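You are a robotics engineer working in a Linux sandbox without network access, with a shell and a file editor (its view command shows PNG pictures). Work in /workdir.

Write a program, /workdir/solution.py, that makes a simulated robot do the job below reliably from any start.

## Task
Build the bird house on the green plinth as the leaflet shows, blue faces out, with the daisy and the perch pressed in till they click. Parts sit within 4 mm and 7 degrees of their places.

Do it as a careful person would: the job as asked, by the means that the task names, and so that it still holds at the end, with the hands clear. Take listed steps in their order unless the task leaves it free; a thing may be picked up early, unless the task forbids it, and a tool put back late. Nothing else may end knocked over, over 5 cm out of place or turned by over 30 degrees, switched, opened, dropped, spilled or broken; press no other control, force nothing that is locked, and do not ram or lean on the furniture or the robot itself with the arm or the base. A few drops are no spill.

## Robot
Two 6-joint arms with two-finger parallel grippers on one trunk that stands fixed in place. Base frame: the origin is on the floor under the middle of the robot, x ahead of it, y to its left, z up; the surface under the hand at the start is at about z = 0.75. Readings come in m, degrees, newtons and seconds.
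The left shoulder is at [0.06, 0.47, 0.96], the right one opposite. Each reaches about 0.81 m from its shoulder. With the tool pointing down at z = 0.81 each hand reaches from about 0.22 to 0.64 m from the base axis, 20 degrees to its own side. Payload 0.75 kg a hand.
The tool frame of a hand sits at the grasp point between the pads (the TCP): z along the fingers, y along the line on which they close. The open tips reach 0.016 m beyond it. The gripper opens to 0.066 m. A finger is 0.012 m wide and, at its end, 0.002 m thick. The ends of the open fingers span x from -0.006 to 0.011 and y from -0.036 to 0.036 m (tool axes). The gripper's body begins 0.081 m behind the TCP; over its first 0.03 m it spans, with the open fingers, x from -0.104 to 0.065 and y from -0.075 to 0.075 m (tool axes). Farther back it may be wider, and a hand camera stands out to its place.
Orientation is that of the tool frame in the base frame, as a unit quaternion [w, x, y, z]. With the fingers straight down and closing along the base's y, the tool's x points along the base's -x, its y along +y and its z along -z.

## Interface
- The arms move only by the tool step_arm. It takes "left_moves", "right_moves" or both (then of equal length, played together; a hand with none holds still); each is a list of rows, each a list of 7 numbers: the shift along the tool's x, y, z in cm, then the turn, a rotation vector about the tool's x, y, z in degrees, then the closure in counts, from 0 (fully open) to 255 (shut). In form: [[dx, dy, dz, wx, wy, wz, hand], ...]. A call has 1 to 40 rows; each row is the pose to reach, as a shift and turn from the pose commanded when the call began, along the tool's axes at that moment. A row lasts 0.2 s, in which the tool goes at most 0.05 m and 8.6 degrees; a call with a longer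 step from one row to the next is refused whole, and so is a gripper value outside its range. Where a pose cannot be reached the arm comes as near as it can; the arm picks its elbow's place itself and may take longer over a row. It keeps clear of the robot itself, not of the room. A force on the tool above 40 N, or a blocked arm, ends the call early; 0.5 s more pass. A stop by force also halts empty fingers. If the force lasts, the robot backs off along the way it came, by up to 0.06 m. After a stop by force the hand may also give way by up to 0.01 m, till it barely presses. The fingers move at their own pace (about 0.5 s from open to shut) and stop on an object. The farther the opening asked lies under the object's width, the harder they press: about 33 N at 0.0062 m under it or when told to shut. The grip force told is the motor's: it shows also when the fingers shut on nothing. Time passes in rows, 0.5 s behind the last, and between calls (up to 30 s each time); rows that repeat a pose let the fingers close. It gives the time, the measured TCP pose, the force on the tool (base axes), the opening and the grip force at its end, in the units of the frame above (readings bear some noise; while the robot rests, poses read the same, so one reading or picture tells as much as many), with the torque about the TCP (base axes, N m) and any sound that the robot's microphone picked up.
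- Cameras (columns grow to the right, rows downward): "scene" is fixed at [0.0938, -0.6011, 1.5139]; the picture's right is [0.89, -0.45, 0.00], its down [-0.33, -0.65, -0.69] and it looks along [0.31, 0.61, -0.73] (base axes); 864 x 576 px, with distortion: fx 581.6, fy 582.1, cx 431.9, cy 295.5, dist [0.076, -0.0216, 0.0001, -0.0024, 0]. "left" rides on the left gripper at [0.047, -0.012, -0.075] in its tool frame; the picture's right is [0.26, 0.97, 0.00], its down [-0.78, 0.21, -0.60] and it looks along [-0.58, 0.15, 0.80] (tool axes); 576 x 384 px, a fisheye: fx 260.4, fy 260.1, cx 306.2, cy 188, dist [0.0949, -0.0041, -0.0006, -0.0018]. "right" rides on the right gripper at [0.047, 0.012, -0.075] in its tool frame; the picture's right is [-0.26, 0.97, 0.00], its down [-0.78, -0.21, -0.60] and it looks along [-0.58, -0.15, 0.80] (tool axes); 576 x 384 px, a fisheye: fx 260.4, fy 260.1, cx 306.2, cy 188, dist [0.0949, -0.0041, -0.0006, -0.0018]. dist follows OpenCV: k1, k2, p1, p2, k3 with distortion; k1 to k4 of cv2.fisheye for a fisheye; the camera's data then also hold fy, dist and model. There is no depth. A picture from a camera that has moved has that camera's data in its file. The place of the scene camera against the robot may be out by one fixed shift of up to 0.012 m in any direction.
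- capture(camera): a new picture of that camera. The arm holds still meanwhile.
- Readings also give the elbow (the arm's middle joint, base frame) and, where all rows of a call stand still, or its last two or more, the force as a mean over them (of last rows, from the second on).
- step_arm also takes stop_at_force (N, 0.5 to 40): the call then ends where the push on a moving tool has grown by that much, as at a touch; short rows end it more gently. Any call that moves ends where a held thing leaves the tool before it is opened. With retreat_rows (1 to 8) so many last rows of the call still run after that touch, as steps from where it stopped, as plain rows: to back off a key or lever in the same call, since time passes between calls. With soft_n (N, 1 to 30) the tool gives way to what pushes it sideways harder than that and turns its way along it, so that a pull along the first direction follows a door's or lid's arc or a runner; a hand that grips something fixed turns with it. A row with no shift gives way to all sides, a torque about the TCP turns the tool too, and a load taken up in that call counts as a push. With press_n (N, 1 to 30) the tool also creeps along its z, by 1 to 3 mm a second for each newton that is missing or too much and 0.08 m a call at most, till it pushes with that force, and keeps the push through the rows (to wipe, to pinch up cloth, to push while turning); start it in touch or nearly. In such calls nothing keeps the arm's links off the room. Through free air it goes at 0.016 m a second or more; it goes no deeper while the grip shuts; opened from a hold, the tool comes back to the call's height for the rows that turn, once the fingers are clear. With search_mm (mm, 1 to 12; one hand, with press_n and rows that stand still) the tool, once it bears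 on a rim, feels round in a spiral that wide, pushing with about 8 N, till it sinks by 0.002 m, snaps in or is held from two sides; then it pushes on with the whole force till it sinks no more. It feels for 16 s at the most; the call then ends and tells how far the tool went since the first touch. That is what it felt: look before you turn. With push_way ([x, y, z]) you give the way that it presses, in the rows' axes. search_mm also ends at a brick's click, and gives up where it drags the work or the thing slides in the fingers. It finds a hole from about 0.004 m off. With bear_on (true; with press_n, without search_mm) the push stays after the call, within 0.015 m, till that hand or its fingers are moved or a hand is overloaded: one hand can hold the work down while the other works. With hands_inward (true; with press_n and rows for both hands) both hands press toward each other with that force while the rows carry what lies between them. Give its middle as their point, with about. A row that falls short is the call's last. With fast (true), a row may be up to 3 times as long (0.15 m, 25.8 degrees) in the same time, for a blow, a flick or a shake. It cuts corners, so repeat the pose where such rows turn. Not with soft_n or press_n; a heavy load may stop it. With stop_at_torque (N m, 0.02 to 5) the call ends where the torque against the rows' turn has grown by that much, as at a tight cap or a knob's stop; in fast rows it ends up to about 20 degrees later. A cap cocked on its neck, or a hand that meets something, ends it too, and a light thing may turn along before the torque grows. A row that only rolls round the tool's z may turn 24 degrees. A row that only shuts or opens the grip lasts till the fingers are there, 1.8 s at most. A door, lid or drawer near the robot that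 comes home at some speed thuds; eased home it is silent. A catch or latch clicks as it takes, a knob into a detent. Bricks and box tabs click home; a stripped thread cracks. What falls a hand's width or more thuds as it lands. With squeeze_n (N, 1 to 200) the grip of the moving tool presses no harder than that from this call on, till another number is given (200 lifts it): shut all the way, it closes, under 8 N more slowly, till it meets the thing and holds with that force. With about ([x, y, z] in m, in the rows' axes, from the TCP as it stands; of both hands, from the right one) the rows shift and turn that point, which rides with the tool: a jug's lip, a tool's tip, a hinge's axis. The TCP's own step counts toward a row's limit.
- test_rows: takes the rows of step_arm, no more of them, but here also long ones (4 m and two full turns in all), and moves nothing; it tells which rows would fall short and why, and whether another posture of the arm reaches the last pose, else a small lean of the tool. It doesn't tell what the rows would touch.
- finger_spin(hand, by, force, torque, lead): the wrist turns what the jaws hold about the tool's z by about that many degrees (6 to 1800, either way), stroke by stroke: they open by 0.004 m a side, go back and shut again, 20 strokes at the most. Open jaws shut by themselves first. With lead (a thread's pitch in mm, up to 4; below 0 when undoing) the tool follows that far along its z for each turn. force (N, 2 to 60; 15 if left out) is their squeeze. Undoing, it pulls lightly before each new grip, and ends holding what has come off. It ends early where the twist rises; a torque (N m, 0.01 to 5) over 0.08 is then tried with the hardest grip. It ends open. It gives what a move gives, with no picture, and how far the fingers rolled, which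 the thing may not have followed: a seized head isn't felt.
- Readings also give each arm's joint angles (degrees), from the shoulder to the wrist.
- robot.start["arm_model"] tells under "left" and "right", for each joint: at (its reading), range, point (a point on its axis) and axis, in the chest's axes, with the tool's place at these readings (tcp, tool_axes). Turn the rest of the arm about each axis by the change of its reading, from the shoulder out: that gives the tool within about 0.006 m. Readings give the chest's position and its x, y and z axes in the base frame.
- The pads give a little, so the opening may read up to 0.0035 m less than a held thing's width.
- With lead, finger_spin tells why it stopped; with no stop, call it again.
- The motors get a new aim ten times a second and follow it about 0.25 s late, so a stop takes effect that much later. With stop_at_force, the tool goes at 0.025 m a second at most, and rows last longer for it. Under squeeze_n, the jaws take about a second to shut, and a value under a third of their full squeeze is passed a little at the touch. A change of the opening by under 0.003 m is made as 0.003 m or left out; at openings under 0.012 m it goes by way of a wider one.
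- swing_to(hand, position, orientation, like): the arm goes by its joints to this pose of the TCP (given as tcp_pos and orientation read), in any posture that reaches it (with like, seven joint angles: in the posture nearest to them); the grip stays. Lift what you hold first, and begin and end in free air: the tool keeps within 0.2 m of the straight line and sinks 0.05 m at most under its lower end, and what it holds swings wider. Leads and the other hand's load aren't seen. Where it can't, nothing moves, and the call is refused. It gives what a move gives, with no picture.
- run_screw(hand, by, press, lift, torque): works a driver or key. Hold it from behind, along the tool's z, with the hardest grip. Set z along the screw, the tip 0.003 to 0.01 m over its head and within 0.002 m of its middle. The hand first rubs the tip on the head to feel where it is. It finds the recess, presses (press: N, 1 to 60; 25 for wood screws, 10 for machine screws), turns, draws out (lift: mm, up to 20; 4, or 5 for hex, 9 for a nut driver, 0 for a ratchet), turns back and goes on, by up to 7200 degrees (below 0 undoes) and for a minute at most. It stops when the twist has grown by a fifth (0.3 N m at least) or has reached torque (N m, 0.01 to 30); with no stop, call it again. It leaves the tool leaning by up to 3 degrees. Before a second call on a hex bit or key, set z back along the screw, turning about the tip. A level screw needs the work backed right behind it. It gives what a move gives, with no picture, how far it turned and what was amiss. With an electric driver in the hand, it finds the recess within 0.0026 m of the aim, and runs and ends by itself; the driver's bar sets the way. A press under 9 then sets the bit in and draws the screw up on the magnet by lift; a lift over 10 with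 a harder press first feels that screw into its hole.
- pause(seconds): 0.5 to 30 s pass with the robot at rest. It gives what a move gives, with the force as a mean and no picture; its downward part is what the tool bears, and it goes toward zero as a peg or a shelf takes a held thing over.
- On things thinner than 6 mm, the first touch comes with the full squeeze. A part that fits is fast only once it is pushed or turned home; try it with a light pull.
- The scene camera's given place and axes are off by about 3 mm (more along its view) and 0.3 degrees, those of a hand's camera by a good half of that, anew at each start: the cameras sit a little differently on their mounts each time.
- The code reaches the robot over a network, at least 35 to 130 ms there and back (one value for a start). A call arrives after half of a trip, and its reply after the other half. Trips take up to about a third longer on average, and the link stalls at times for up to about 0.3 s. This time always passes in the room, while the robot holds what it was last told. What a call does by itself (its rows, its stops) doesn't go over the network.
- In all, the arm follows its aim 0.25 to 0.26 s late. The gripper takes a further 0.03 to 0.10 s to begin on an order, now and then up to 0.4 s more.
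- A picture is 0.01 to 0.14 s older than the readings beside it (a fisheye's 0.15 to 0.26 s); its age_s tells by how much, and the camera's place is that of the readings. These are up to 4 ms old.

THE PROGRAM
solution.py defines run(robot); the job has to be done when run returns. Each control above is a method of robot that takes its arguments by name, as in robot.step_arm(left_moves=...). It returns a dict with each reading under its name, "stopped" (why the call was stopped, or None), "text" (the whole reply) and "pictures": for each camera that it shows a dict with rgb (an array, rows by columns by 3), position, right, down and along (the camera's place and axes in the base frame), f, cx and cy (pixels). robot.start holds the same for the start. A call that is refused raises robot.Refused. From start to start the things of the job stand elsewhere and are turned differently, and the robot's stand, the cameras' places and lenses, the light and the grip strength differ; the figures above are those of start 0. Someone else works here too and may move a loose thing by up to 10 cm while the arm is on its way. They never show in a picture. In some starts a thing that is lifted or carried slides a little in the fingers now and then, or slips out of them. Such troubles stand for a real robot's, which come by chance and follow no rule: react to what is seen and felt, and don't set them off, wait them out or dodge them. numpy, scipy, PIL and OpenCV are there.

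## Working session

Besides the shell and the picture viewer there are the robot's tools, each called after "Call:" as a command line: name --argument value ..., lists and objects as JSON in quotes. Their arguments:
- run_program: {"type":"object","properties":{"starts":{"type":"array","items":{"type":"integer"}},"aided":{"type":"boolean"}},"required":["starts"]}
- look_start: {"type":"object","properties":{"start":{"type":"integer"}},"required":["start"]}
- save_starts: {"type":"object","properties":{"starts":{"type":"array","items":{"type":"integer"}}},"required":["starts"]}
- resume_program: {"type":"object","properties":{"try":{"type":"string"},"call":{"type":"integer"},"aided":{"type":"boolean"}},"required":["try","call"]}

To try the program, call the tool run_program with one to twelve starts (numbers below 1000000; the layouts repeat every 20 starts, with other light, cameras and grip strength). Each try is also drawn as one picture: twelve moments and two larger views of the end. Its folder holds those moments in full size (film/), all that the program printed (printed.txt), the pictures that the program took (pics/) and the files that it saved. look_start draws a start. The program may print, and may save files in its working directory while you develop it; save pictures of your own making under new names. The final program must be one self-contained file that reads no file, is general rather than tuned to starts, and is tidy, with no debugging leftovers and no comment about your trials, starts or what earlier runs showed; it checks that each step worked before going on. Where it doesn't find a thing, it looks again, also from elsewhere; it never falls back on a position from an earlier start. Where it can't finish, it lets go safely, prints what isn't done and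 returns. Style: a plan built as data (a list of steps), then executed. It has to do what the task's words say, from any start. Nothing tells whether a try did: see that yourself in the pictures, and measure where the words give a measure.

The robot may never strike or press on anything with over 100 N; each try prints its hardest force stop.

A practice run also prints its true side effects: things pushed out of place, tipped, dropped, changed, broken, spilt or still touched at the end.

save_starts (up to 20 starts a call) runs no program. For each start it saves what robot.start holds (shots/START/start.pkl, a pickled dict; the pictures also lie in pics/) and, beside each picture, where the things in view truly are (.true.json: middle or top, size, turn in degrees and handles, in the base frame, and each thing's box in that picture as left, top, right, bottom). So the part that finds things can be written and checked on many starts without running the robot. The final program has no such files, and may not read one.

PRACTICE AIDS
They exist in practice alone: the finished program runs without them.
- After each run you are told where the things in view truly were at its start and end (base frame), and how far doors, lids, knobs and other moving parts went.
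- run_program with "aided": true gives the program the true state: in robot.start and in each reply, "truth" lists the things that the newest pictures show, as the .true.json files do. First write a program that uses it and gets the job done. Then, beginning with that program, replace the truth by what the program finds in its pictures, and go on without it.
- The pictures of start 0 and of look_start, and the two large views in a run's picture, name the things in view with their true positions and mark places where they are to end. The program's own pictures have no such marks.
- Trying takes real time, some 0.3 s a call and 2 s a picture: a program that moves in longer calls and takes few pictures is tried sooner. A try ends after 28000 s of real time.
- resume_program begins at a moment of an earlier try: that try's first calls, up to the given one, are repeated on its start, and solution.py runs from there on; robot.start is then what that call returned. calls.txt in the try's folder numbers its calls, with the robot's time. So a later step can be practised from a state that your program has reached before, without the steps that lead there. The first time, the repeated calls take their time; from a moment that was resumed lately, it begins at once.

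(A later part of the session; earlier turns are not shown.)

```bash
cd /workdir && wc -l src/*.py && ls dev tmp | head -120
```

```text
   26 src/00_head.py
   69 src/10_geometry.py
  258 src/20_shapes.py
  242 src/30_vision.py
   75 src/40_belief.py
  110 src/50_linkage.py
  133 src/60_arm.py
   91 src/65_planning.py
  167 src/70_scene.py
  129 src/72_search.py
   76 src/74_survey.py
  169 src/76_grips.py
   58 src/78_handling.py
   86 src/79_plinth.py
  189 src/80_fitting.py
   85 src/82_pressing.py
 1963 total
dev:
__pycache__
base.py
core.py
dbg.py
dry.py
exp1.py
exp10.py
exp11.py
exp12.py
exp13.py
exp14.py
exp2.py
exp3.py
exp4.py
exp5.py
exp6.py
exp7.py
exp8.py
exp9.py
kin.py
plot.py
shapes0.py
truth.py
vis.py

tmp:
V.pkl
V1.pkl
a.jpg
a.png
a.txt
b.jpg
b.txt
ba0.py
ba1.py
body.pkl
c.jpg
close.pkl
crop.py
dz.py
ed.py
err.py
gap.py
goal0.pkl
goal4.pkl
id.py
last.py
lay.py
m0.jpg
m1.jpg
m2.jpg
m3.jpg
mk.py
mont.py
o.png
o000l.jpg
o000r.jpg
o003l.jpg
o005r.jpg
o007r.jpg
o009l.jpg
o011r.jpg
o015l.jpg
o017r.jpg
o019r.jpg
o021l.jpg
o023r.jpg
o028l.jpg
o030r.jpg
o032r.jpg
o034l.jpg
o036r.jpg
o040l.jpg
o042r.jpg
o044r.jpg
o046l.jpg
o048r.jpg
o074l.jpg
o078l.jpg
o084l.jpg
o1.txt
o2.txt
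p1.py
p2.py
p3.py
p4.py
p5.py
p6.py
p7.py
pv.py
q1.py
q2.py
q3.py
q4.py
q5.py
q6.py
q7.py
r2.py
rect.py
seq.py
sv10.pkl
sv13.pkl
sv18.pkl
sv2.pkl
sv4.pkl
sv6.pkl
sw.npy
sw.py
t1.py
t10.py
t11.py
t2.py
t3.py
t4.py
t5.py
t6.py
t7.py
t8.py
t9.py
```

```bash
cd /workdir && cat src/00_head.py src/10_geometry.py src/20_shapes.py
```

```text
"""Builds the bird house on the green plinth.

Edge models of the parts are fitted to the hand cameras' pictures. One Kalman filter holds where
everything is, along with the arms' errors. Grasps, hand-overs and paths are planned against the
same models. The job itself is the list PLAN at the end of the file. Lengths are in metres, except
in the drawings of the parts, which are in millimetres.
"""
from contextlib import suppress
from copy import copy
from dataclasses import dataclass, replace
from itertools import permutations, product

import cv2
import numpy as np
from scipy.spatial import ConvexHull
from scipy.spatial.transform import Rotation

DEG = np.pi / 180
MM = 1e-3
X, Y, Z = np.eye(3)
SAME = np.eye(4)
TABLE_HEIGHT = 0.75


class Trouble(Exception):
    """A step did not work out."""
# ---------------------------------------------------------------------------------------- geometry
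# Poses are 4 x 4 matrices, twists are (shift, rotation vector). Both may come in stacks.

def pose(rotation=np.eye(3), place=(0, 0, 0)):
    rotation, place = np.asarray(rotation), np.asarray(place)
    out = np.zeros(np.broadcast_shapes(rotation.shape[:-2], place.shape[:-1]) + (4, 4))
    out[..., :3, :3], out[..., :3, 3], out[..., 3, 3] = rotation, place, 1
    return out


def shift(place):
    return pose(place=place)


def turn(axis, angle=1.0, about=None):
    vector = np.asarray(axis) * np.asarray(angle, float)[..., None]
    matrix = Rotation.from_rotvec(vector.reshape(-1, 3)).as_matrix()
    out = pose(matrix.reshape(vector.shape + (3,)))
    return out if about is None else shift(about) @ out @ shift(-np.asarray(about))


def inverse(T):
    back = np.swapaxes(T[..., :3, :3], -1, -2)
    return pose(back, -(back @ T[..., :3, 3:])[..., 0])


def carry(T, points):
    return points @ np.swapaxes(T[..., :3, :3], -1, -2) + T[..., None, :3, 3]


def motion(twists):
    return shift(twists[..., :3]) @ turn(twists[..., 3:])


def twist(T):
    vector = Rotation.from_matrix(T[..., :3, :3].reshape(-1, 3, 3)).as_rotvec()
    return np.concatenate([T[..., :3, 3], vector.reshape(T.shape[:-2] + (3,))], -1)


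def adjoint(T):
    R = T[:3, :3]
    return np.block([[R, np.cross(T[:3, 3], R.T).T], [np.zeros((3, 3)), R]])


def length(vectors):
    return np.linalg.norm(vectors, axis=-1)


def unit(vectors):
    return vectors / (length(vectors)[..., None] + 1e-12)


def apart(A, B, point=(0, 0, 0)):
    """How far a point of a body moves from pose A to pose B, and by what angle the body turns."""
    step = twist(shift(-np.asarray(point)) @ inverse(A) @ B @ shift(point))
    return length(step[..., :3]), length(step[..., 3:])


def between(A, B, steps):
    """The poses on the straight way from A to B, without A."""
    return A @ motion(np.linspace(0, 1, steps + 1)[1:, None] * twist(inverse(A) @ B))


def heading(T):
    return np.arctan2(T[1, 0], T[0, 0])


def wrapped(angle):
    return (angle + np.pi) % (2 * np.pi) - np.pi
# ------------------------------------------------------------------------------------------ shapes

GREEN, BLUE, RED, YELLOW, WHITE, WOOD, BLACK = range(7)
SHARP, ROUNDED, STRIPE = range(3)
UPRIGHT = turn(X, 90 * DEG)


def rectangle(x, y, width, height):
    return np.array([[-1, -1], [1, -1], [1, 1], [-1, 1]]) * [width / 2, height / 2] + [x, y]


def arc(x, y, radius, degrees):
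    angles = np.asarray(degrees) * DEG
    return np.c_[np.cos(angles), np.sin(angles)] * radius + [x, y]


def circle(x, y, radius, corners=20):
    return arc(x, y, radius, np.arange(corners) * 360 / corners)


def mirrored(half):
    """A whole outline from its right half, which is given from the bottom up."""
    return np.array(half + [(-x, y) for x, y in half[::-1] if x], float)


def level(outline, z):
    return np.c_[outline, np.full(len(outline), float(z))]


class Shape:
    """A rigid thing: edges and coloured spots to see it by, convex solids to keep clear of."""

    def __init__(self, spacing=8):
        self.spacing, self.round = spacing, False
        self.edges, self.spots, self.solids, self.skin = [], [], [], []

    def edge(self, frame, a, b, normal_1, normal_2, kind=SHARP):
        R = frame[:3, :3]
        self.edges.append((*carry(frame, np.array([a, b])), R @ normal_1, R @ normal_2, kind))

    def spot(self, frame, points, normal, colour):
        self.spots += [(p, frame[:3, :3] @ normal, colour) for p in carry(frame, points)]

    def solid(self, corners):
        hull = ConvexHull(corners)
        self.solids.append(np.unique(hull.equations.round(5), axis=0) * [1, 1, 1, MM])
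        for face in hull.points[hull.simplices]:
            n = int(length(face - np.roll(face, 1, 0)).max() / self.spacing * 2) + 1
            self.skin += [np.array([i, j, n - i - j]) @ face / n
                          for i in range(n + 1) for j in range(n + 1 - i)]
        self.skin = list(hull.points[hull.vertices]) + self.skin
        return self

    def block(self, outline, z0, z1, frame=SAME):
        return self.solid(carry(frame, np.r_[level(outline, z0), level(outline, z1)]))

    def prism(self, outline, z0, z1, colour, frame=SAME, top=None, pieces=None, sockets=(),
              holes=(), stripes=(), kind=SHARP):
        """An outline drawn out from z0 to z1. Pieces are convex outlines that fill it."""
        outline = np.array(outline, float)
        sides = np.roll(outline, -1, 0) - outline
        normals = unit(level(sides[:, ::-1] * [1, -1], 0))
        for i, (a, side) in enumerate(zip(outline, sides)):
            self.edge(frame, [*a, z1], [*(a + side), z1], Z, normals[i])
            self.edge(frame, [*a, z0], [*(a + side), z0], -Z, normals[i])
            if np.cross(normals[i - 1], normals[i])[2] > 0:
                self.edge(frame, [*a, z0], [*a, z1], normals[i - 1], normals[i], kind)
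            for u, z in product(self.stations(0, length(side)), self.stations(z0, z1)):
                self.spot(frame, level([a + unit(side) * u], z), normals[i], colour)
        for z, normal, paint, cuts in ((z1, Z, colour if top is None else top, [*sockets, *holes]),
                                       (z0, -Z, colour, holes)):
            for cut in cuts:
                for a, b in zip(cut, np.roll(cut, -1, 0)):
                    self.edge(frame, [*a, z], [*b, z], normal, normal)
            grid = product(*(self.stations(*span) for span in zip(outline.min(0), outline.max(0))))
            inner = [p for p in grid if cv2.pointPolygonTest(np.float32(outline), p, True) > 1.5
                     and all(cv2.pointPolygonTest(np.float32(c), p, True) < -2 for c in cuts)]
            self.spot(frame, level(np.reshape(inner, (-1, 2)), z), normal, paint)
        for a, b in stripes:
            self.edge(frame, [*a, z1], [*b, z1], Z, Z, STRIPE)
        for piece in [outline] if pieces is None else pieces:
            self.block(piece, z0, z1, frame)
        return self

    def lathe(self, profile, colour, corners=16):
        """A profile of (radius, height) pairs, from the bottom up, turned about z."""
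        profile, self.round = np.array(profile, float), True
        sides = np.diff(profile, axis=0)
        normals = unit(np.c_[sides[:, 1], 0 * sides[:, 1], -sides[:, 0]])
        points = np.insert(profile, 1, 0, axis=1)
        ahead, half = (turn(Z, k * np.pi / corners)[:3, :3] for k in (2, 1))
        for frame, k in product(turn(Z, np.arange(corners) * 2 * np.pi / corners), range(len(sides))):
            if sides[k, 1]:
                self.edge(frame, points[k], points[k + 1], half.T @ normals[k], half @ normals[k], ROUNDED)
                for u in self.stations(0, length(sides[k])):
                    self.spot(frame, points[k] + unit(points[[k + 1]] - points[k]) * u, normals[k], colour)
            if k and normals[k - 1] @ (points[k + 1] - points[k]) < 0:
                self.edge(frame, points[k], ahead @ points[k], half @ normals[k - 1], half @ normals[k], ROUNDED)
        return self

    def stations(self, start, end):
        count = max(1, round((end - start) / self.spacing))
        return start + (np.arange(count) + 0.5) * (end - start) / count

    def done(self):
        """Turns the drawing into arrays in metres."""
        if self.edges:
            a, b, self.normal_1, self.normal_2, self.kind = map(np.array, zip(*self.edges))
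            self.start, self.end = a * MM, b * MM
            spots, normals, colours = map(np.array, zip(*self.spots))
            bare = self.distance((spots + normals) * MM) > -0.5 * MM
            self.spots, self.spot_normals, self.colours = spots[bare] * MM, normals[bare], colours[bare]
            self.size = length(np.ptp(self.spots, axis=0)) / 2
        skin = np.array(self.skin)
        first = np.unique(np.round(skin / self.spacing), axis=0, return_index=True)[1]
        self.skin = skin[np.union1d(first, ConvexHull(skin).vertices)] * MM
        self.middle = (self.skin.min(0) + self.skin.max(0)) / 2
        self.radius = length(self.skin - self.middle).max()
        return self

    def joined(self, members):
        """This shape together with others, which are (shape, pose) pairs."""
        whole, members = copy(self), [(self, SAME), *members]
        for name in ("start", "end", "spots", "skin"):
            setattr(whole, name, np.concatenate([carry(T, getattr(s, name)) for s, T in members]))
        for name in ("normal_1", "normal_2", "spot_normals"):
            setattr(whole, name, np.concatenate([getattr(s, name) @ T[:3, :3].T for s, T in members]))
        for name in ("kind", "colours"):
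            setattr(whole, name, np.concatenate([getattr(s, name) for s, _ in members]))
        whole.solids = [planes @ inverse(T) for s, T in members for planes in s.solids]
        whole.radius = length(whole.skin - whole.middle).max()
        return whole

    def distance(self, points):
        """No more than the distance of points from the shape; below zero inside it."""
        return np.min([(points @ s[:, :3].T + s[:, 3]).max(-1) for s in self.solids], axis=0)

    def depth(self, origin, rays, grown=0.0):
        """At what multiple of each ray the shape is met first."""
        nearest = np.full(len(rays), np.inf)
        for planes in self.solids:
            height, slope = planes[:, :3] @ origin + planes[:, 3] - grown, rays @ planes[:, :3].T
            at = -height / np.where(slope == 0, 1e-12, slope)
            enter = np.where(slope < 0, at, 0).max(1)
            leave = np.where(slope < 0, np.inf, at).min(1)
            nearest = np.where(np.maximum(enter, 0) < leave, np.minimum(nearest, enter), nearest)
        return nearest


SOCKETS = [(-50, 65), (50, 65), (-50, -35), (50, -35)]
SLOTS = [(-56, -71), (56, -71)]
POST_RACK = [(40, -40), (40, 40), (105, -40), (105, 40)]
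PANEL_RACK = [(-80, -72), (-80, -24), (-80, 24), (-80, 72)]
FENCE_RACK = [(100, 5.5), (100, 58.5)]


def draw_post():
    outline = [(-11, -11), (11, -11), (11, -3.6), (6, -3.6), (6, 3.6), (11, 3.6), (11, 11),
               (3.6, 11), (3.6, 6), (-3.6, 6), (-3.6, 11), (-11, 11)]
    pieces = [rectangle(-2.5, -2.5, 17, 17), rectangle(0, -7.3, 22, 7.4),
              rectangle(-7.3, 0, 7.4, 22), rectangle(7.3, 7.3, 7.4, 7.4)]
    return Shape().prism(outline, 0, 115, WHITE, pieces=pieces)


def draw_wall():
    outline = mirrored([(40, 0), (43, 3), (43, 92), (40, 95)])
    stripes = [((x, 2), (x, 93)) for x in (-26, -8.7, 8.7, 26)]
    return Shape().prism(outline, -3, 3, WOOD, UPRIGHT, top=BLUE, stripes=stripes)


def draw_gable(holes, stripes):
    outline = mirrored([(43, 0), (43, 95), (61, 95), (0, 156)])
    pieces = [rectangle(0, 50, 86, 100), mirrored([(61, 95), (0, 156)])]
    return Shape().prism(outline, -3, 3, WOOD, UPRIGHT, top=BLUE, pieces=pieces, holes=holes,
                         stripes=[((x, 2), (x, 150 - abs(x))) for x in stripes])


def draw_fence():
    outline = mirrored([(30, 0), (30, 52), (24, 58), (18, 52), (18, 45), (14, 45), (14, 52),
                        (8, 58), (2, 52), (2, 45)])
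    picket = mirrored([(6, 0), (6, 52), (0, 58)])
    pieces = [rectangle(0, 22.5, 60, 45)] + [picket + [x, 0] for x in (-24, -8, 8, 24)]
    return Shape(6).prism(outline, -3, 3, WHITE, UPRIGHT, pieces=pieces,
                          holes=[rectangle(x, 31.5, 4, 15) for x in (-16, 0, 16)])


def draw_daisy():
    petals, bore = circle(0, 0, 19, 8), [circle(0, 0, 10.3)]
    outline = np.concatenate([arc(*petal, 8.1, 45 * i + np.linspace(-80, 80, 8)) for i, petal in enumerate(petals)])
    pieces = [petals] + [circle(*petal, 8, 8) for petal in petals]
    shape = Shape(5).prism(outline, 5, 17, YELLOW, pieces=pieces, holes=bore, kind=ROUNDED)
    return shape.prism(circle(0, 0, 13), 0, 5, YELLOW, holes=bore, kind=ROUNDED)


def draw_perch():
    profile = [(0, 0), (4, 0), (4, 5), (7.5, 5), (7.5, 8), (5.6, 9.5), (5.6, 36), (8, 40), (8, 45), (5, 49), (0, 49)]
    shape = Shape(5).lathe(profile, WHITE)
    for radius, z0, z1 in ((4, 0, 5), (7.5, 5, 8.5), (5.6, 8.5, 36)):
        shape.block(circle(0, 0, radius, 8), z0, z1)
    return shape.solid(np.concatenate([level(circle(0, 0, r, 8), z) for r, z in profile[6:]]))


def draw_roof():
    slope = np.array([(74.5, 0.5), (78, 4), (0, 82), (0, 75)])
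    shape = Shape(10).prism(mirrored([(0, 75), (74.5, 0.5), (78, 4), (0, 82)]), -74, 74, RED, UPRIGHT,
                            pieces=[slope, slope * [-1, 1]])
    return shape.prism(rectangle(0, 88, 14, 24), -76, 76, WHITE, UPRIGHT)


def draw_boards():
    left = Shape(20).prism(rectangle(0, 0, 300, 210), 0, 9, WOOD)
    left.prism(rectangle(-80, 0, 110, 176), 9, 31, WOOD).prism(rectangle(72.5, 0, 109, 124), 9, 27, WOOD)
    right = Shape(20).prism(rectangle(0, 0, 300, 210), 0, 9, WOOD).prism(rectangle(100, 31, 76, 86), 9, 23, WOOD)
    right.prism(rectangle(120, -66, 28, 28), 9, 21, WOOD, sockets=[circle(120, -66, 4.6, 12)])
    return left, right


def draw_plinth():
    sockets = [rectangle(*at, 22.3, 22.3) for at in SOCKETS] + [rectangle(*at, 60.4, 6.4) for at in SLOTS]
    return Shape(14).prism(rectangle(0, 0, 190, 170), 0, 26, GREEN, sockets=sockets)


def draw_leaflet():
    leaflet = Shape(30).prism(rectangle(0, 148.5, 420, 297), -3, 0, WHITE, shift(-96 * Y) @ turn(X, 63 * DEG))
    return leaflet.solid(np.array([(x, y, z) for x in (-210, 210) for y, z in ((-104, 0), (96, 0), (38, 258))]))


def draw_lamp():
    """The lamp is known by its display and its two keys."""
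    def rounded(width, depth, radius):
        corners = rectangle(0, 0, width - 2 * radius, depth - 2 * radius)
        return np.concatenate([arc(*at, radius, 90 * i + np.array([180, 210, 240, 270])) for i, at in enumerate(corners)])

    marks = [rectangle(0, -8, 30, 16), circle(-15, -43, 9.3, 12), circle(15, -43, 9.3, 12)]
    lamp = Shape(30).solid(np.r_[level(rounded(224, 196, 45), 0), level(rounded(216, 192, 45), 70),
                                 level(rounded(184, 170, 35), 99)])
    for mark in marks:
        for a, b in zip(mark, np.roll(mark, -1, 0)):
            lamp.edge(SAME, [*a, 99], [*b, 99], Z, Z)
        lamp.spot(SAME, level(0.3 * mark.mean(0) + 0.7 * mark, 99), Z, BLACK)
    lamp.spot(SAME, level(circle(0, -30, 45, 24), 99), Z, WHITE)
    return lamp


SHAPES = {name: shape.done() for name, shape in {
    "plinth": draw_plinth(),
    "post": draw_post(),
    "wall": draw_wall(),
    "plain gable": draw_gable([], (-26, -8.7, 8.7, 26)),
    "drilled gable": draw_gable([circle(0, 70, 13.7), circle(0, 25, 4.4, 12)], (-26, 26)),
    "fence": draw_fence(),
    "daisy": draw_daisy(),
    "perch": draw_perch(),
    "roof": draw_roof(),
    "leaflet": draw_leaflet(),
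    "lamp": draw_lamp(),
    **dict(zip(("left board", "right board"), draw_boards())),
}.items()}
```

```bash
cd /workdir && cat src/40_belief.py src/50_linkage.py src/60_arm.py src/65_planning.py
```

```text
# -------------------------------------------------------------------------------------- estimation

def spread(shifts, turns):
    """Six standard deviations, from millimetres and degrees."""
    return np.r_[np.broadcast_to(shifts, 3) * MM, np.broadcast_to(turns, 3) * DEG]


class Belief:
    """A Kalman filter over the errors of all members. Each member keeps its own mean."""

    def __init__(self):
        self.covariance = np.zeros((0, 0))
        self.members = []

    def enlist(self, member, deviations):
        start = len(self.covariance)
        self.covariance = np.pad(self.covariance, (0, len(deviations)))
        self.covariance[start:, start:] = np.diag(np.square(deviations))
        self.members.append(member)
        return slice(start, len(self.covariance))

    def relation(self, eye, thing):
        """A thing's pose as seen from another, that pose's Jacobian and its covariance."""
        T = thing.pose()
        rows = adjoint(inverse(T)) @ (thing.jacobian() - eye.jacobian())
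        return inverse(eye.pose()) @ T, rows, rows @ self.covariance @ rows.T

    def update(self, eye, thing, measured, information, gradient=np.zeros(6)):
        total = np.zeros(len(self.covariance))
        for _ in range(5):
            expected, rows, covariance = self.relation(eye, thing)
            gain = self.covariance @ rows.T @ np.linalg.inv(np.eye(6) + information @ covariance)
            error = twist(inverse(measured) @ expected) - rows @ total
            step = gain @ (gradient - information @ error) - total
            total += step
            for member in self.members:
                member.correct(step[member.index])
            if np.abs(step).max() < 2e-3:
                break
        self.covariance -= gain @ information @ rows @ self.covariance
        self.covariance = (self.covariance + self.covariance.T) / 2


class Frame:
    """A pose that is estimated against its parent, or against the robot's base if it has none."""

    def __init__(self, belief, parent=None, local=SAME, deviations=np.zeros(6)):
        self.belief, self.parent, self.local = belief, parent, local
        self.index = belief.enlist(self, deviations)

    def pose(self):
        return self.parent.pose() @ self.local if self.parent else self.local

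    def jacobian(self):
        rows = self.parent.jacobian() if self.parent else np.zeros((6, len(self.belief.covariance)))
        rows[:, self.index] += adjoint(self.pose())
        return rows

    def correct(self, step):
        self.local = self.local @ motion(step)

    def fade(self, kept):
        self.belief.covariance[self.index] *= kept
        self.belief.covariance[:, self.index] *= kept

    def loosen(self, deviations, axes=None):
        """Allows for an unseen move, along and about the given axes or else its own."""
        into = np.eye(6) if axes is None else adjoint(inverse(self.pose()) @ axes)
        self.belief.covariance[self.index, self.index] += into * np.square(deviations) @ into.T

    def put(self, parent, T, deviations, axes=None):
        """Starts afresh at pose T in the base frame."""
        self.parent, self.local = parent, inverse(parent.pose()) @ T if parent else T
        self.fade(0)
        self.loosen(deviations, axes)
# ------------------------------------------------------------------------------ the arms' geometry

UPPER_ARM, FOREARM, HAND = np.array([0.05955, 0, 0.3]), 0.3, 0.1997
JOINT_AXES = np.array([Z, Y, Y, Z, Y, Z])
JOINT_PLACES = np.array([0 * Z, 0 * Z, UPPER_ARM, FOREARM * Z, 0 * Z, HAND * Z])
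# The working range keeps off the joints' stops, the stretched elbow and the straight wrist.
LOWEST = np.array([-100, -80, 32, -150, 14, -166]) * DEG
HIGHEST = np.array([100, 62, 165, 150, 119, 166]) * DEG
WIDEST = 0.066


def draw_finger(side):
    """A finger in the tool's frame, with its pad in the plane y = 0."""
    blade = [(16, 0, 8, 0, 2), (6, -5, 11, 0.8, 6.5), (-42, -23, 21, 6, 26), (-56, -24, 21, 7.5, 26)]
    root = [(-37, 0, 22, 5.5, 24), (-46, -24, 29, 6.5, 26), (-56, -24, 27, 7.5, 26), (-74, -20, 21, 7.5, 26)]
    finger = Shape(5)
    for sections in (blade, root):
        finger.solid(np.array([(x, side * y, z) for z, *xy in sections for x, y in product(xy[:2], xy[2:])]))
    return finger.done()


def draw_palm(side):
    palm = Shape(12).block(rectangle(0, 0, 42, 152), -100, -73).block(rectangle(-12, 0, 52, 44), -138, -86)
    return palm.block(rectangle(-70, 0, 68, 44), -143, -104).block(rectangle(44, 15 * side, 44, 24), -95, -71).done()


FINGERS = draw_finger(1), draw_finger(-1)
WRIST = Shape(18).block(rectangle(0, 0, 58, 58), -22, 66).done()
LOWER_LINK = Shape(22).block(rectangle(0, 0, 60, 64), -30, 300).done()
UPPER_LINK = Shape(30).block(rectangle(15, 0, 100, 80), -100, 330).done()


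class Linkage:
    """An arm's kinematics, and how its joints truly stand for what they read."""

    def __init__(self, belief, shoulder):
        self.belief, self.shoulder = belief, np.array(shoulder)
        self.palm = draw_palm(-np.sign(shoulder[1]))
        self.read = np.zeros(6)
        self.errors = np.zeros(12)
        self.index = belief.enlist(self, np.r_[np.full(6, 2.0), 0, 0.1, 0.1, 0.3, 0.3, 0] * DEG)

    def links(self, joints):
        """The frame after each joint; the last is the tool's."""
        T, frames = shift(self.shoulder), []
        for i, (axis, place) in enumerate(zip(JOINT_AXES, JOINT_PLACES)):
            T = T @ shift(place) @ turn(axis, joints[..., i])
            frames.append(T)
        return frames

    def tool(self, joints):
        return self.links(joints)[-1]

    def solve(self, T):
        """The joint angles for tool poses, NaN where the wrist is out of reach."""
        x, y, z = np.moveaxis(T[..., :3, 3] - HAND * T[..., :3, 2] - self.shoulder, -1, 0)
        upper, kink = length(UPPER_ARM), np.arctan2(UPPER_ARM[0], UPPER_ARM[2])
        cosine = (x * x + y * y + z * z - upper ** 2 - FOREARM ** 2) / (2 * upper * FOREARM)
        bend = np.arccos(np.clip(cosine, -1, 1))
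        waist = np.arctan2(y, x)
        lift = np.arctan2(np.hypot(x, y), z) - np.arctan2(FOREARM * np.sin(bend), upper + FOREARM * np.cos(bend))
        W = turn(Y, -lift - bend) @ turn(Z, -waist) @ T
        joints = np.stack([waist, lift - kink, bend + kink, np.arctan2(W[..., 1, 2], W[..., 0, 2]),
                           np.arccos(W[..., 2, 2].clip(-1, 1)), np.arctan2(W[..., 2, 1], -W[..., 2, 0])], -1)
        return np.where((np.abs(cosine) < 1)[..., None], joints, np.nan)

    def screws(self, joints):
        """The twist about the base frame's origin that each joint gives, in columns."""
        return np.array([adjoint(T)[:, 3:] @ axis for T, axis in zip(self.links(joints), JOINT_AXES)]).T

    def weight(self, joints):
        """The torque that the arm's weight puts on each joint."""
        frames, torques = self.links(joints), np.zeros(np.shape(joints))
        for link, place, newtons in ((1, UPPER_ARM / 2, 8), (2, FOREARM * Z / 2, 8), (5, -0.11 * Z, 9)):
            centre = carry(frames[link], place[None])[..., 0, :]
            for i, T in enumerate(frames[:link + 1]):
                torques[..., i] += (np.cross(centre - T[..., :3, 3], -newtons * Z) * (T[..., :3, :3] @ JOINT_AXES[i])).sum(-1)
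        return torques

    def excess(self, joints):
        """How far the joints stand beyond their readings: each has an offset, and bends under weight."""
        return self.errors[:6] + self.errors[6:] * self.weight(joints)

    def note(self, T):
        self.read = self.solve(T)
        self.effects = np.c_[np.eye(6), np.diag(self.weight(self.read))]

    def joints(self):
        return self.read + self.effects @ self.errors

    def pose(self):
        return self.tool(self.joints())

    def jacobian(self):
        rows = np.zeros((6, len(self.belief.covariance)))
        rows[:, self.index] = self.screws(self.joints()) @ self.effects
        return rows

    def correct(self, step):
        self.errors = self.errors + step

    def hand_pieces(self, T, opening):
        return [(self.palm, T)] + [(finger, T @ shift(np.multiply.outer(side * opening / 2, Y)))
                                   for finger, side in zip(FINGERS, (1, -1))]

    def pieces(self, joints, opening):
        """The arm's shapes with their poses."""
        frames = self.links(joints)
        return self.hand_pieces(frames[5], opening) + [
            (WRIST, frames[4]), (LOWER_LINK, frames[2]), (UPPER_LINK, frames[1])]
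# ------------------------------------------------------------------------------------ moving an arm

JOINT_STIFFNESS = np.array([66, 280, 280, 62, 140, 50])
FRICTION_LAG = np.array([0.11, 0.58, 0.38, 0.12, 0.12, 0.16]) * DEG
SAG_PER_TORQUE = np.array([0, 0.13, 0.12, 0.63, 0.32, 0]) * DEG
MODEL_ERROR = spread(0.7, 0.15)
PAD_GIVE = 1.1 * MM
PAD = np.array([3, 0, 6]) * MM


class Arm:
    """One arm: its readings, its command, and the estimated frames of its hand and camera.

    The joints are springs with friction. Commands lead the way by what the friction holds back, and
    lie beyond the wanted pose by what it takes to push.
    """

    def __init__(self, scene, name):
        self.scene, self.name, belief, start = scene, name, scene.belief, scene.robot.start
        self.linkage = Linkage(belief, np.add(start["arm_model"][name]["point"][1], start["chest position"]))
        self.hand = Frame(belief, self.linkage, SAME, MODEL_ERROR)
        self.cast = None
        self.lens = View(start["pictures"][name], np.zeros(2))
        self.closure = 0
        self.load = None
        self.trim = np.zeros(6)
        self.note(start)
        self.command = self.reading
        mount = inverse(self.reading) @ camera_reading(start["pictures"][name])
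        self.camera = Frame(belief, self.hand, mount, spread([1.2, 1.2, 2.2], 0.2))

    def note(self, reply):
        """Takes in a reply's readings. What was learnt of the hand's local error fades as it travels."""
        before, self.reply = self.linkage.read, reply
        self.reading = pose(Rotation.from_quat(np.roll(reply[f"{self.name}_orientation"], -1)).as_matrix(),
                            reply[f"{self.name}_tcp_pos"])
        self.opening = reply[f"{self.name}_width"]
        self.linkage.note(self.reading)
        travel = length(self.linkage.read - before)
        kept = np.exp(-travel / (40 * DEG)) * (0.97 if travel > 0.3 * DEG else 0.998)
        self.hand.local = motion(kept * twist(self.hand.local))
        self.hand.fade(kept)
        self.hand.loosen(MODEL_ERROR * np.sqrt(1 - kept ** 2))

    def joints(self):
        return self.linkage.solve(self.hand.pose())

    def pieces(self):
        return self.linkage.pieces(self.joints(), self.opening)

    def anchor(self):
        """Makes the commanded pose a known one; rows count from it."""
        self.command = self.linkage.tool(self.holding(self.linkage.read))
        quaternion = np.roll(Rotation.from_matrix(self.command[:3, :3]).as_quat(), 1)
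        self.scene.call("swing_to", hand=self.name, position=self.command[:3, 3].tolist(),
                        orientation=quaternion.tolist(), like=self.reply[f"{self.name}_joint angles"])

    def send(self, aims, **options):
        """Commands joint angles, a row each, with rows added where the steps are too long."""
        poses = [self.command]
        for T in self.linkage.tool(np.array(aims)):
            way, angle = apart(poses[-1], T)
            poses += list(between(poses[-1], T, int(max(way / 0.048, angle / (8.4 * DEG))) + 1))
        for chunk in np.array_split(poses[1:], (len(poses) + 19) // 21):
            steps = twist(inverse(self.command) @ chunk)
            rows = np.c_[steps[:, :3] * 100, steps[:, 3:] / DEG].tolist()
            self.scene.call("step_arm", **{f"{self.name}_moves": [[*row, self.closure] for row in rows]}, **options)
            self.command = chunk[-1]
            if self.reply["stopped"] or "out of reach" in self.reply["text"]:
                reason = self.reply["stopped"] or "out of reach"
                for arm in self.scene.arms:
                    arm.anchor()
                raise Trouble(f"the {self.name} arm was held up: {reason}")

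    def to_readings(self, joints):
        """What the joints will read when they truly stand so."""
        joints = self.linkage.solve(self.linkage.tool(joints) @ inverse(self.hand.local))
        return joints - self.linkage.excess(joints - self.linkage.excess(joints))

    def holding(self, readings):
        """The command that holds the joints at these readings."""
        return readings - SAG_PER_TORQUE * self.linkage.weight(readings) + self.trim

    def give(self, joints, force, point):
        """How far the command has to lie beyond the joints for a force at a point."""
        return self.linkage.screws(joints).T @ np.r_[force, np.cross(point, force)] / JOINT_STIFFNESS

    def follow(self, joints, push=0.0, relax=True):
        """Goes through true joint angles, a row each, and comes to rest. A push is given as from give."""
        if not np.isfinite(joints).all():
            raise Trouble(f"the {self.name} arm does not reach that far")
        wanted = self.to_readings(joints)
        lag, aims = np.zeros(6), []
        for q, step in zip(wanted, np.diff(wanted, axis=0, prepend=[self.linkage.read])):
            lag = np.clip(lag + 12 * step, -FRICTION_LAG, FRICTION_LAG)
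            aims.append(self.holding(q) + lag)
        aims = np.array(aims) + push
        self.send([*aims, aims[-1], aims[-1], *([self.holding(wanted[-1])] if relax else [])])
        return wanted[-1] - self.linkage.read

    def line(self, T, step=0.015):
        """True joint angles along the straight way to a hand pose."""
        way, angle = apart(self.hand.pose(), T)
        return self.linkage.solve(between(self.hand.pose(), T, int(max(way, angle * 0.15) / step) + 1))

    def move(self, T, step=0.015, within=np.inf, point=PAD):
        """Goes straight to a hand pose, and corrects until a point of the hand is near enough."""
        left = self.follow(self.line(T, step))
        for _ in range(4):
            if apart(self.hand.pose(), T, point)[0] < within:
                break
            self.trim += 0.7 * np.clip(left, -0.4 * DEG, 0.4 * DEG)
            left = self.follow(self.line(T))

    def press(self, poses, force, point):
        """Moves the load through poses, pushing with a force at one of its points."""
        poses = np.array(poses)
        joints = self.linkage.solve(poses @ inverse(self.load.local))
        pushes = [self.give(q, force, place) for q, (place,) in zip(joints, carry(poses, point[None]))]
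        self.follow(joints, np.array(pushes), relax=False)

    def bear(self, force):
        """Pushes with the pads from where the hand is."""
        joints = self.joints()
        self.follow(np.array([joints] * 2), self.give(joints, force, carry(self.hand.pose(), PAD[None])[0]), relax=False)

    def ease(self):
        """Stops pushing: the command goes to where the arm is."""
        self.send([self.holding(self.linkage.read)] * 2)

    def set_opening(self, opening):
        self.closure = int(np.clip(round(255 * (1 - opening / WIDEST)), 0, 255))
        self.send([self.linkage.solve(self.command)] * 4)
# ---------------------------------------------------------------------------------- clear passages

FAR = 0.032
TABLE = Shape(500).block(rectangle(700, 0, 1000, 2400), -150, 0).done()
UNSEEN = Shape(500).block(rectangle(700, 0, 1000, 2400), 700, 940).block(rectangle(900, 0, 700, 2400), 700, 1050).done()
PEDESTAL = Shape(200).block(rectangle(-15, 0, 150, 150), -400, -20).done()
TRUNK = Shape(500).block(rectangle(0, 0, 390, 2000), 0, 855).done()


def clearance(movers, obstacles, least=-2 * MM):
    """The gap, from about least up to FAR, between (shape, stack of poses) pairs and (shape, pose) pairs."""
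    count = max(len(poses) for _, poses in movers)
    gaps = np.full(count, FAR)
    for (shape, poses), (obstacle, T) in product(movers, obstacles):
        relative = np.broadcast_to(inverse(T) @ poses, (count, 4, 4))
        coarse = max(0, shape.spacing - 6) * 0.4 * MM
        rough = obstacle.distance(carry(relative, shape.middle[None]))[:, 0] - shape.radius - coarse
        near = np.nonzero((rough < gaps) & (gaps > least))[0]
        for part in np.array_split(near, len(near) // 200 + 1):
            points = carry(relative[part], shape.skin)
            close = length(points - obstacle.middle) < obstacle.radius + FAR
            distances = np.full(close.shape, FAR + coarse)
            distances[close] = obstacle.distance(points[close])
            gaps[part] = np.minimum(gaps[part], distances.min(1, initial=np.inf) - coarse)
    return gaps


def strain(joints):
    """How awkward postures are; infinite outside the working range."""
    room = np.nan_to_num(np.minimum(joints - LOWEST, HIGHEST - joints), nan=-1)
    cost = np.exp(-np.abs(room) / (12 * DEG)).sum(-1) + 0.3 * np.nan_to_num(joints[..., 3]) ** 2
    return np.where((room > 0).all(-1), cost, np.inf)


class Passage:
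    """The room that one arm has among obstacles. A load is a (shape, pose in the hand) pair."""

    def __init__(self, arm, obstacles, opening, load=None):
        self.linkage, self.obstacles, self.opening, self.load = arm.linkage, obstacles, opening, load

    def gaps(self, joints):
        gaps = np.full(len(joints), -np.inf)
        able = np.isfinite(joints).all(1)
        if able.any():
            *hand, wrist, lower, upper = self.linkage.pieces(joints[able], (self.opening * np.ones(len(joints)))[able])
            if self.load:
                hand.append((self.load[0], hand[0][1] @ self.load[1]))
            gaps[able] = np.min([clearance([*hand, wrist, lower], [*self.obstacles, (TRUNK, SAME)]),
                                 clearance(hand, [lower]) + 0.012,
                                 clearance(hand, [upper, (PEDESTAL, shift(self.linkage.shoulder))]) - 0.002], axis=0)
        return gaps

    def steps(self, start, end, way=0.035, angle=7.5 * DEG):
        """Joint angles from start to end, without start, so that the tool's steps stay short."""
        poses = self.linkage.tool(np.linspace(start, end, 9))
        ways, angles = apart(poses[:-1], poses[1:])
        return np.linspace(start, end, int(8 * max(ways.max() / way, angles.max() / angle)) + 2)[1:]

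    def route(self, start, end, dice, margin=0.018):
        """A clear way in joint space, straight or by way of one or two other postures."""
        ends = self.gaps(np.array([start, end]))

        def clear(*corners):
            joints = np.concatenate([self.steps(a, b, 0.015, 4 * DEG) for a, b in zip(corners, corners[1:])])
            near = [gap - 2 * MM + 0.03 * length(joints - q) for gap, q in zip(ends, (start, end))]
            return (self.gaps(joints) > np.minimum(margin, np.minimum(*near))).all()

        def detours(q, scatter):
            lifted = self.linkage.solve(shift(np.outer([0.05, 0.1, 0.16], Z)) @ self.linkage.tool(q))
            joints = np.r_[lifted, q + dice.normal(size=(60, 6)) * scatter * DEG]
            joints = joints[np.isfinite(strain(joints))]
            return joints[self.gaps(joints) > margin]

        def corners():
            yield start, end
            for scatter in (15, 30, 50):
                middles = np.r_[detours((start + end) / 2, scatter), detours(start, scatter), detours(end, scatter)]
                middles = middles[np.argsort(length(middles - start) + length(middles - end))]
                from_start, to_end = [], []
                for q in middles[:40]:
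                    leaves, arrives = clear(start, q), clear(q, end)
                    if leaves and arrives:
                        yield start, q, end
                    from_start += [q] * int(leaves)
                    to_end += [q] * int(arrives)
                yield from ((start, a, b, end) for a, b in product(from_start[:6], to_end[:6]))

        for way in corners():
            if clear(*way):
                return np.concatenate([self.steps(a, b) for a, b in zip(way, way[1:])])
        return None
```

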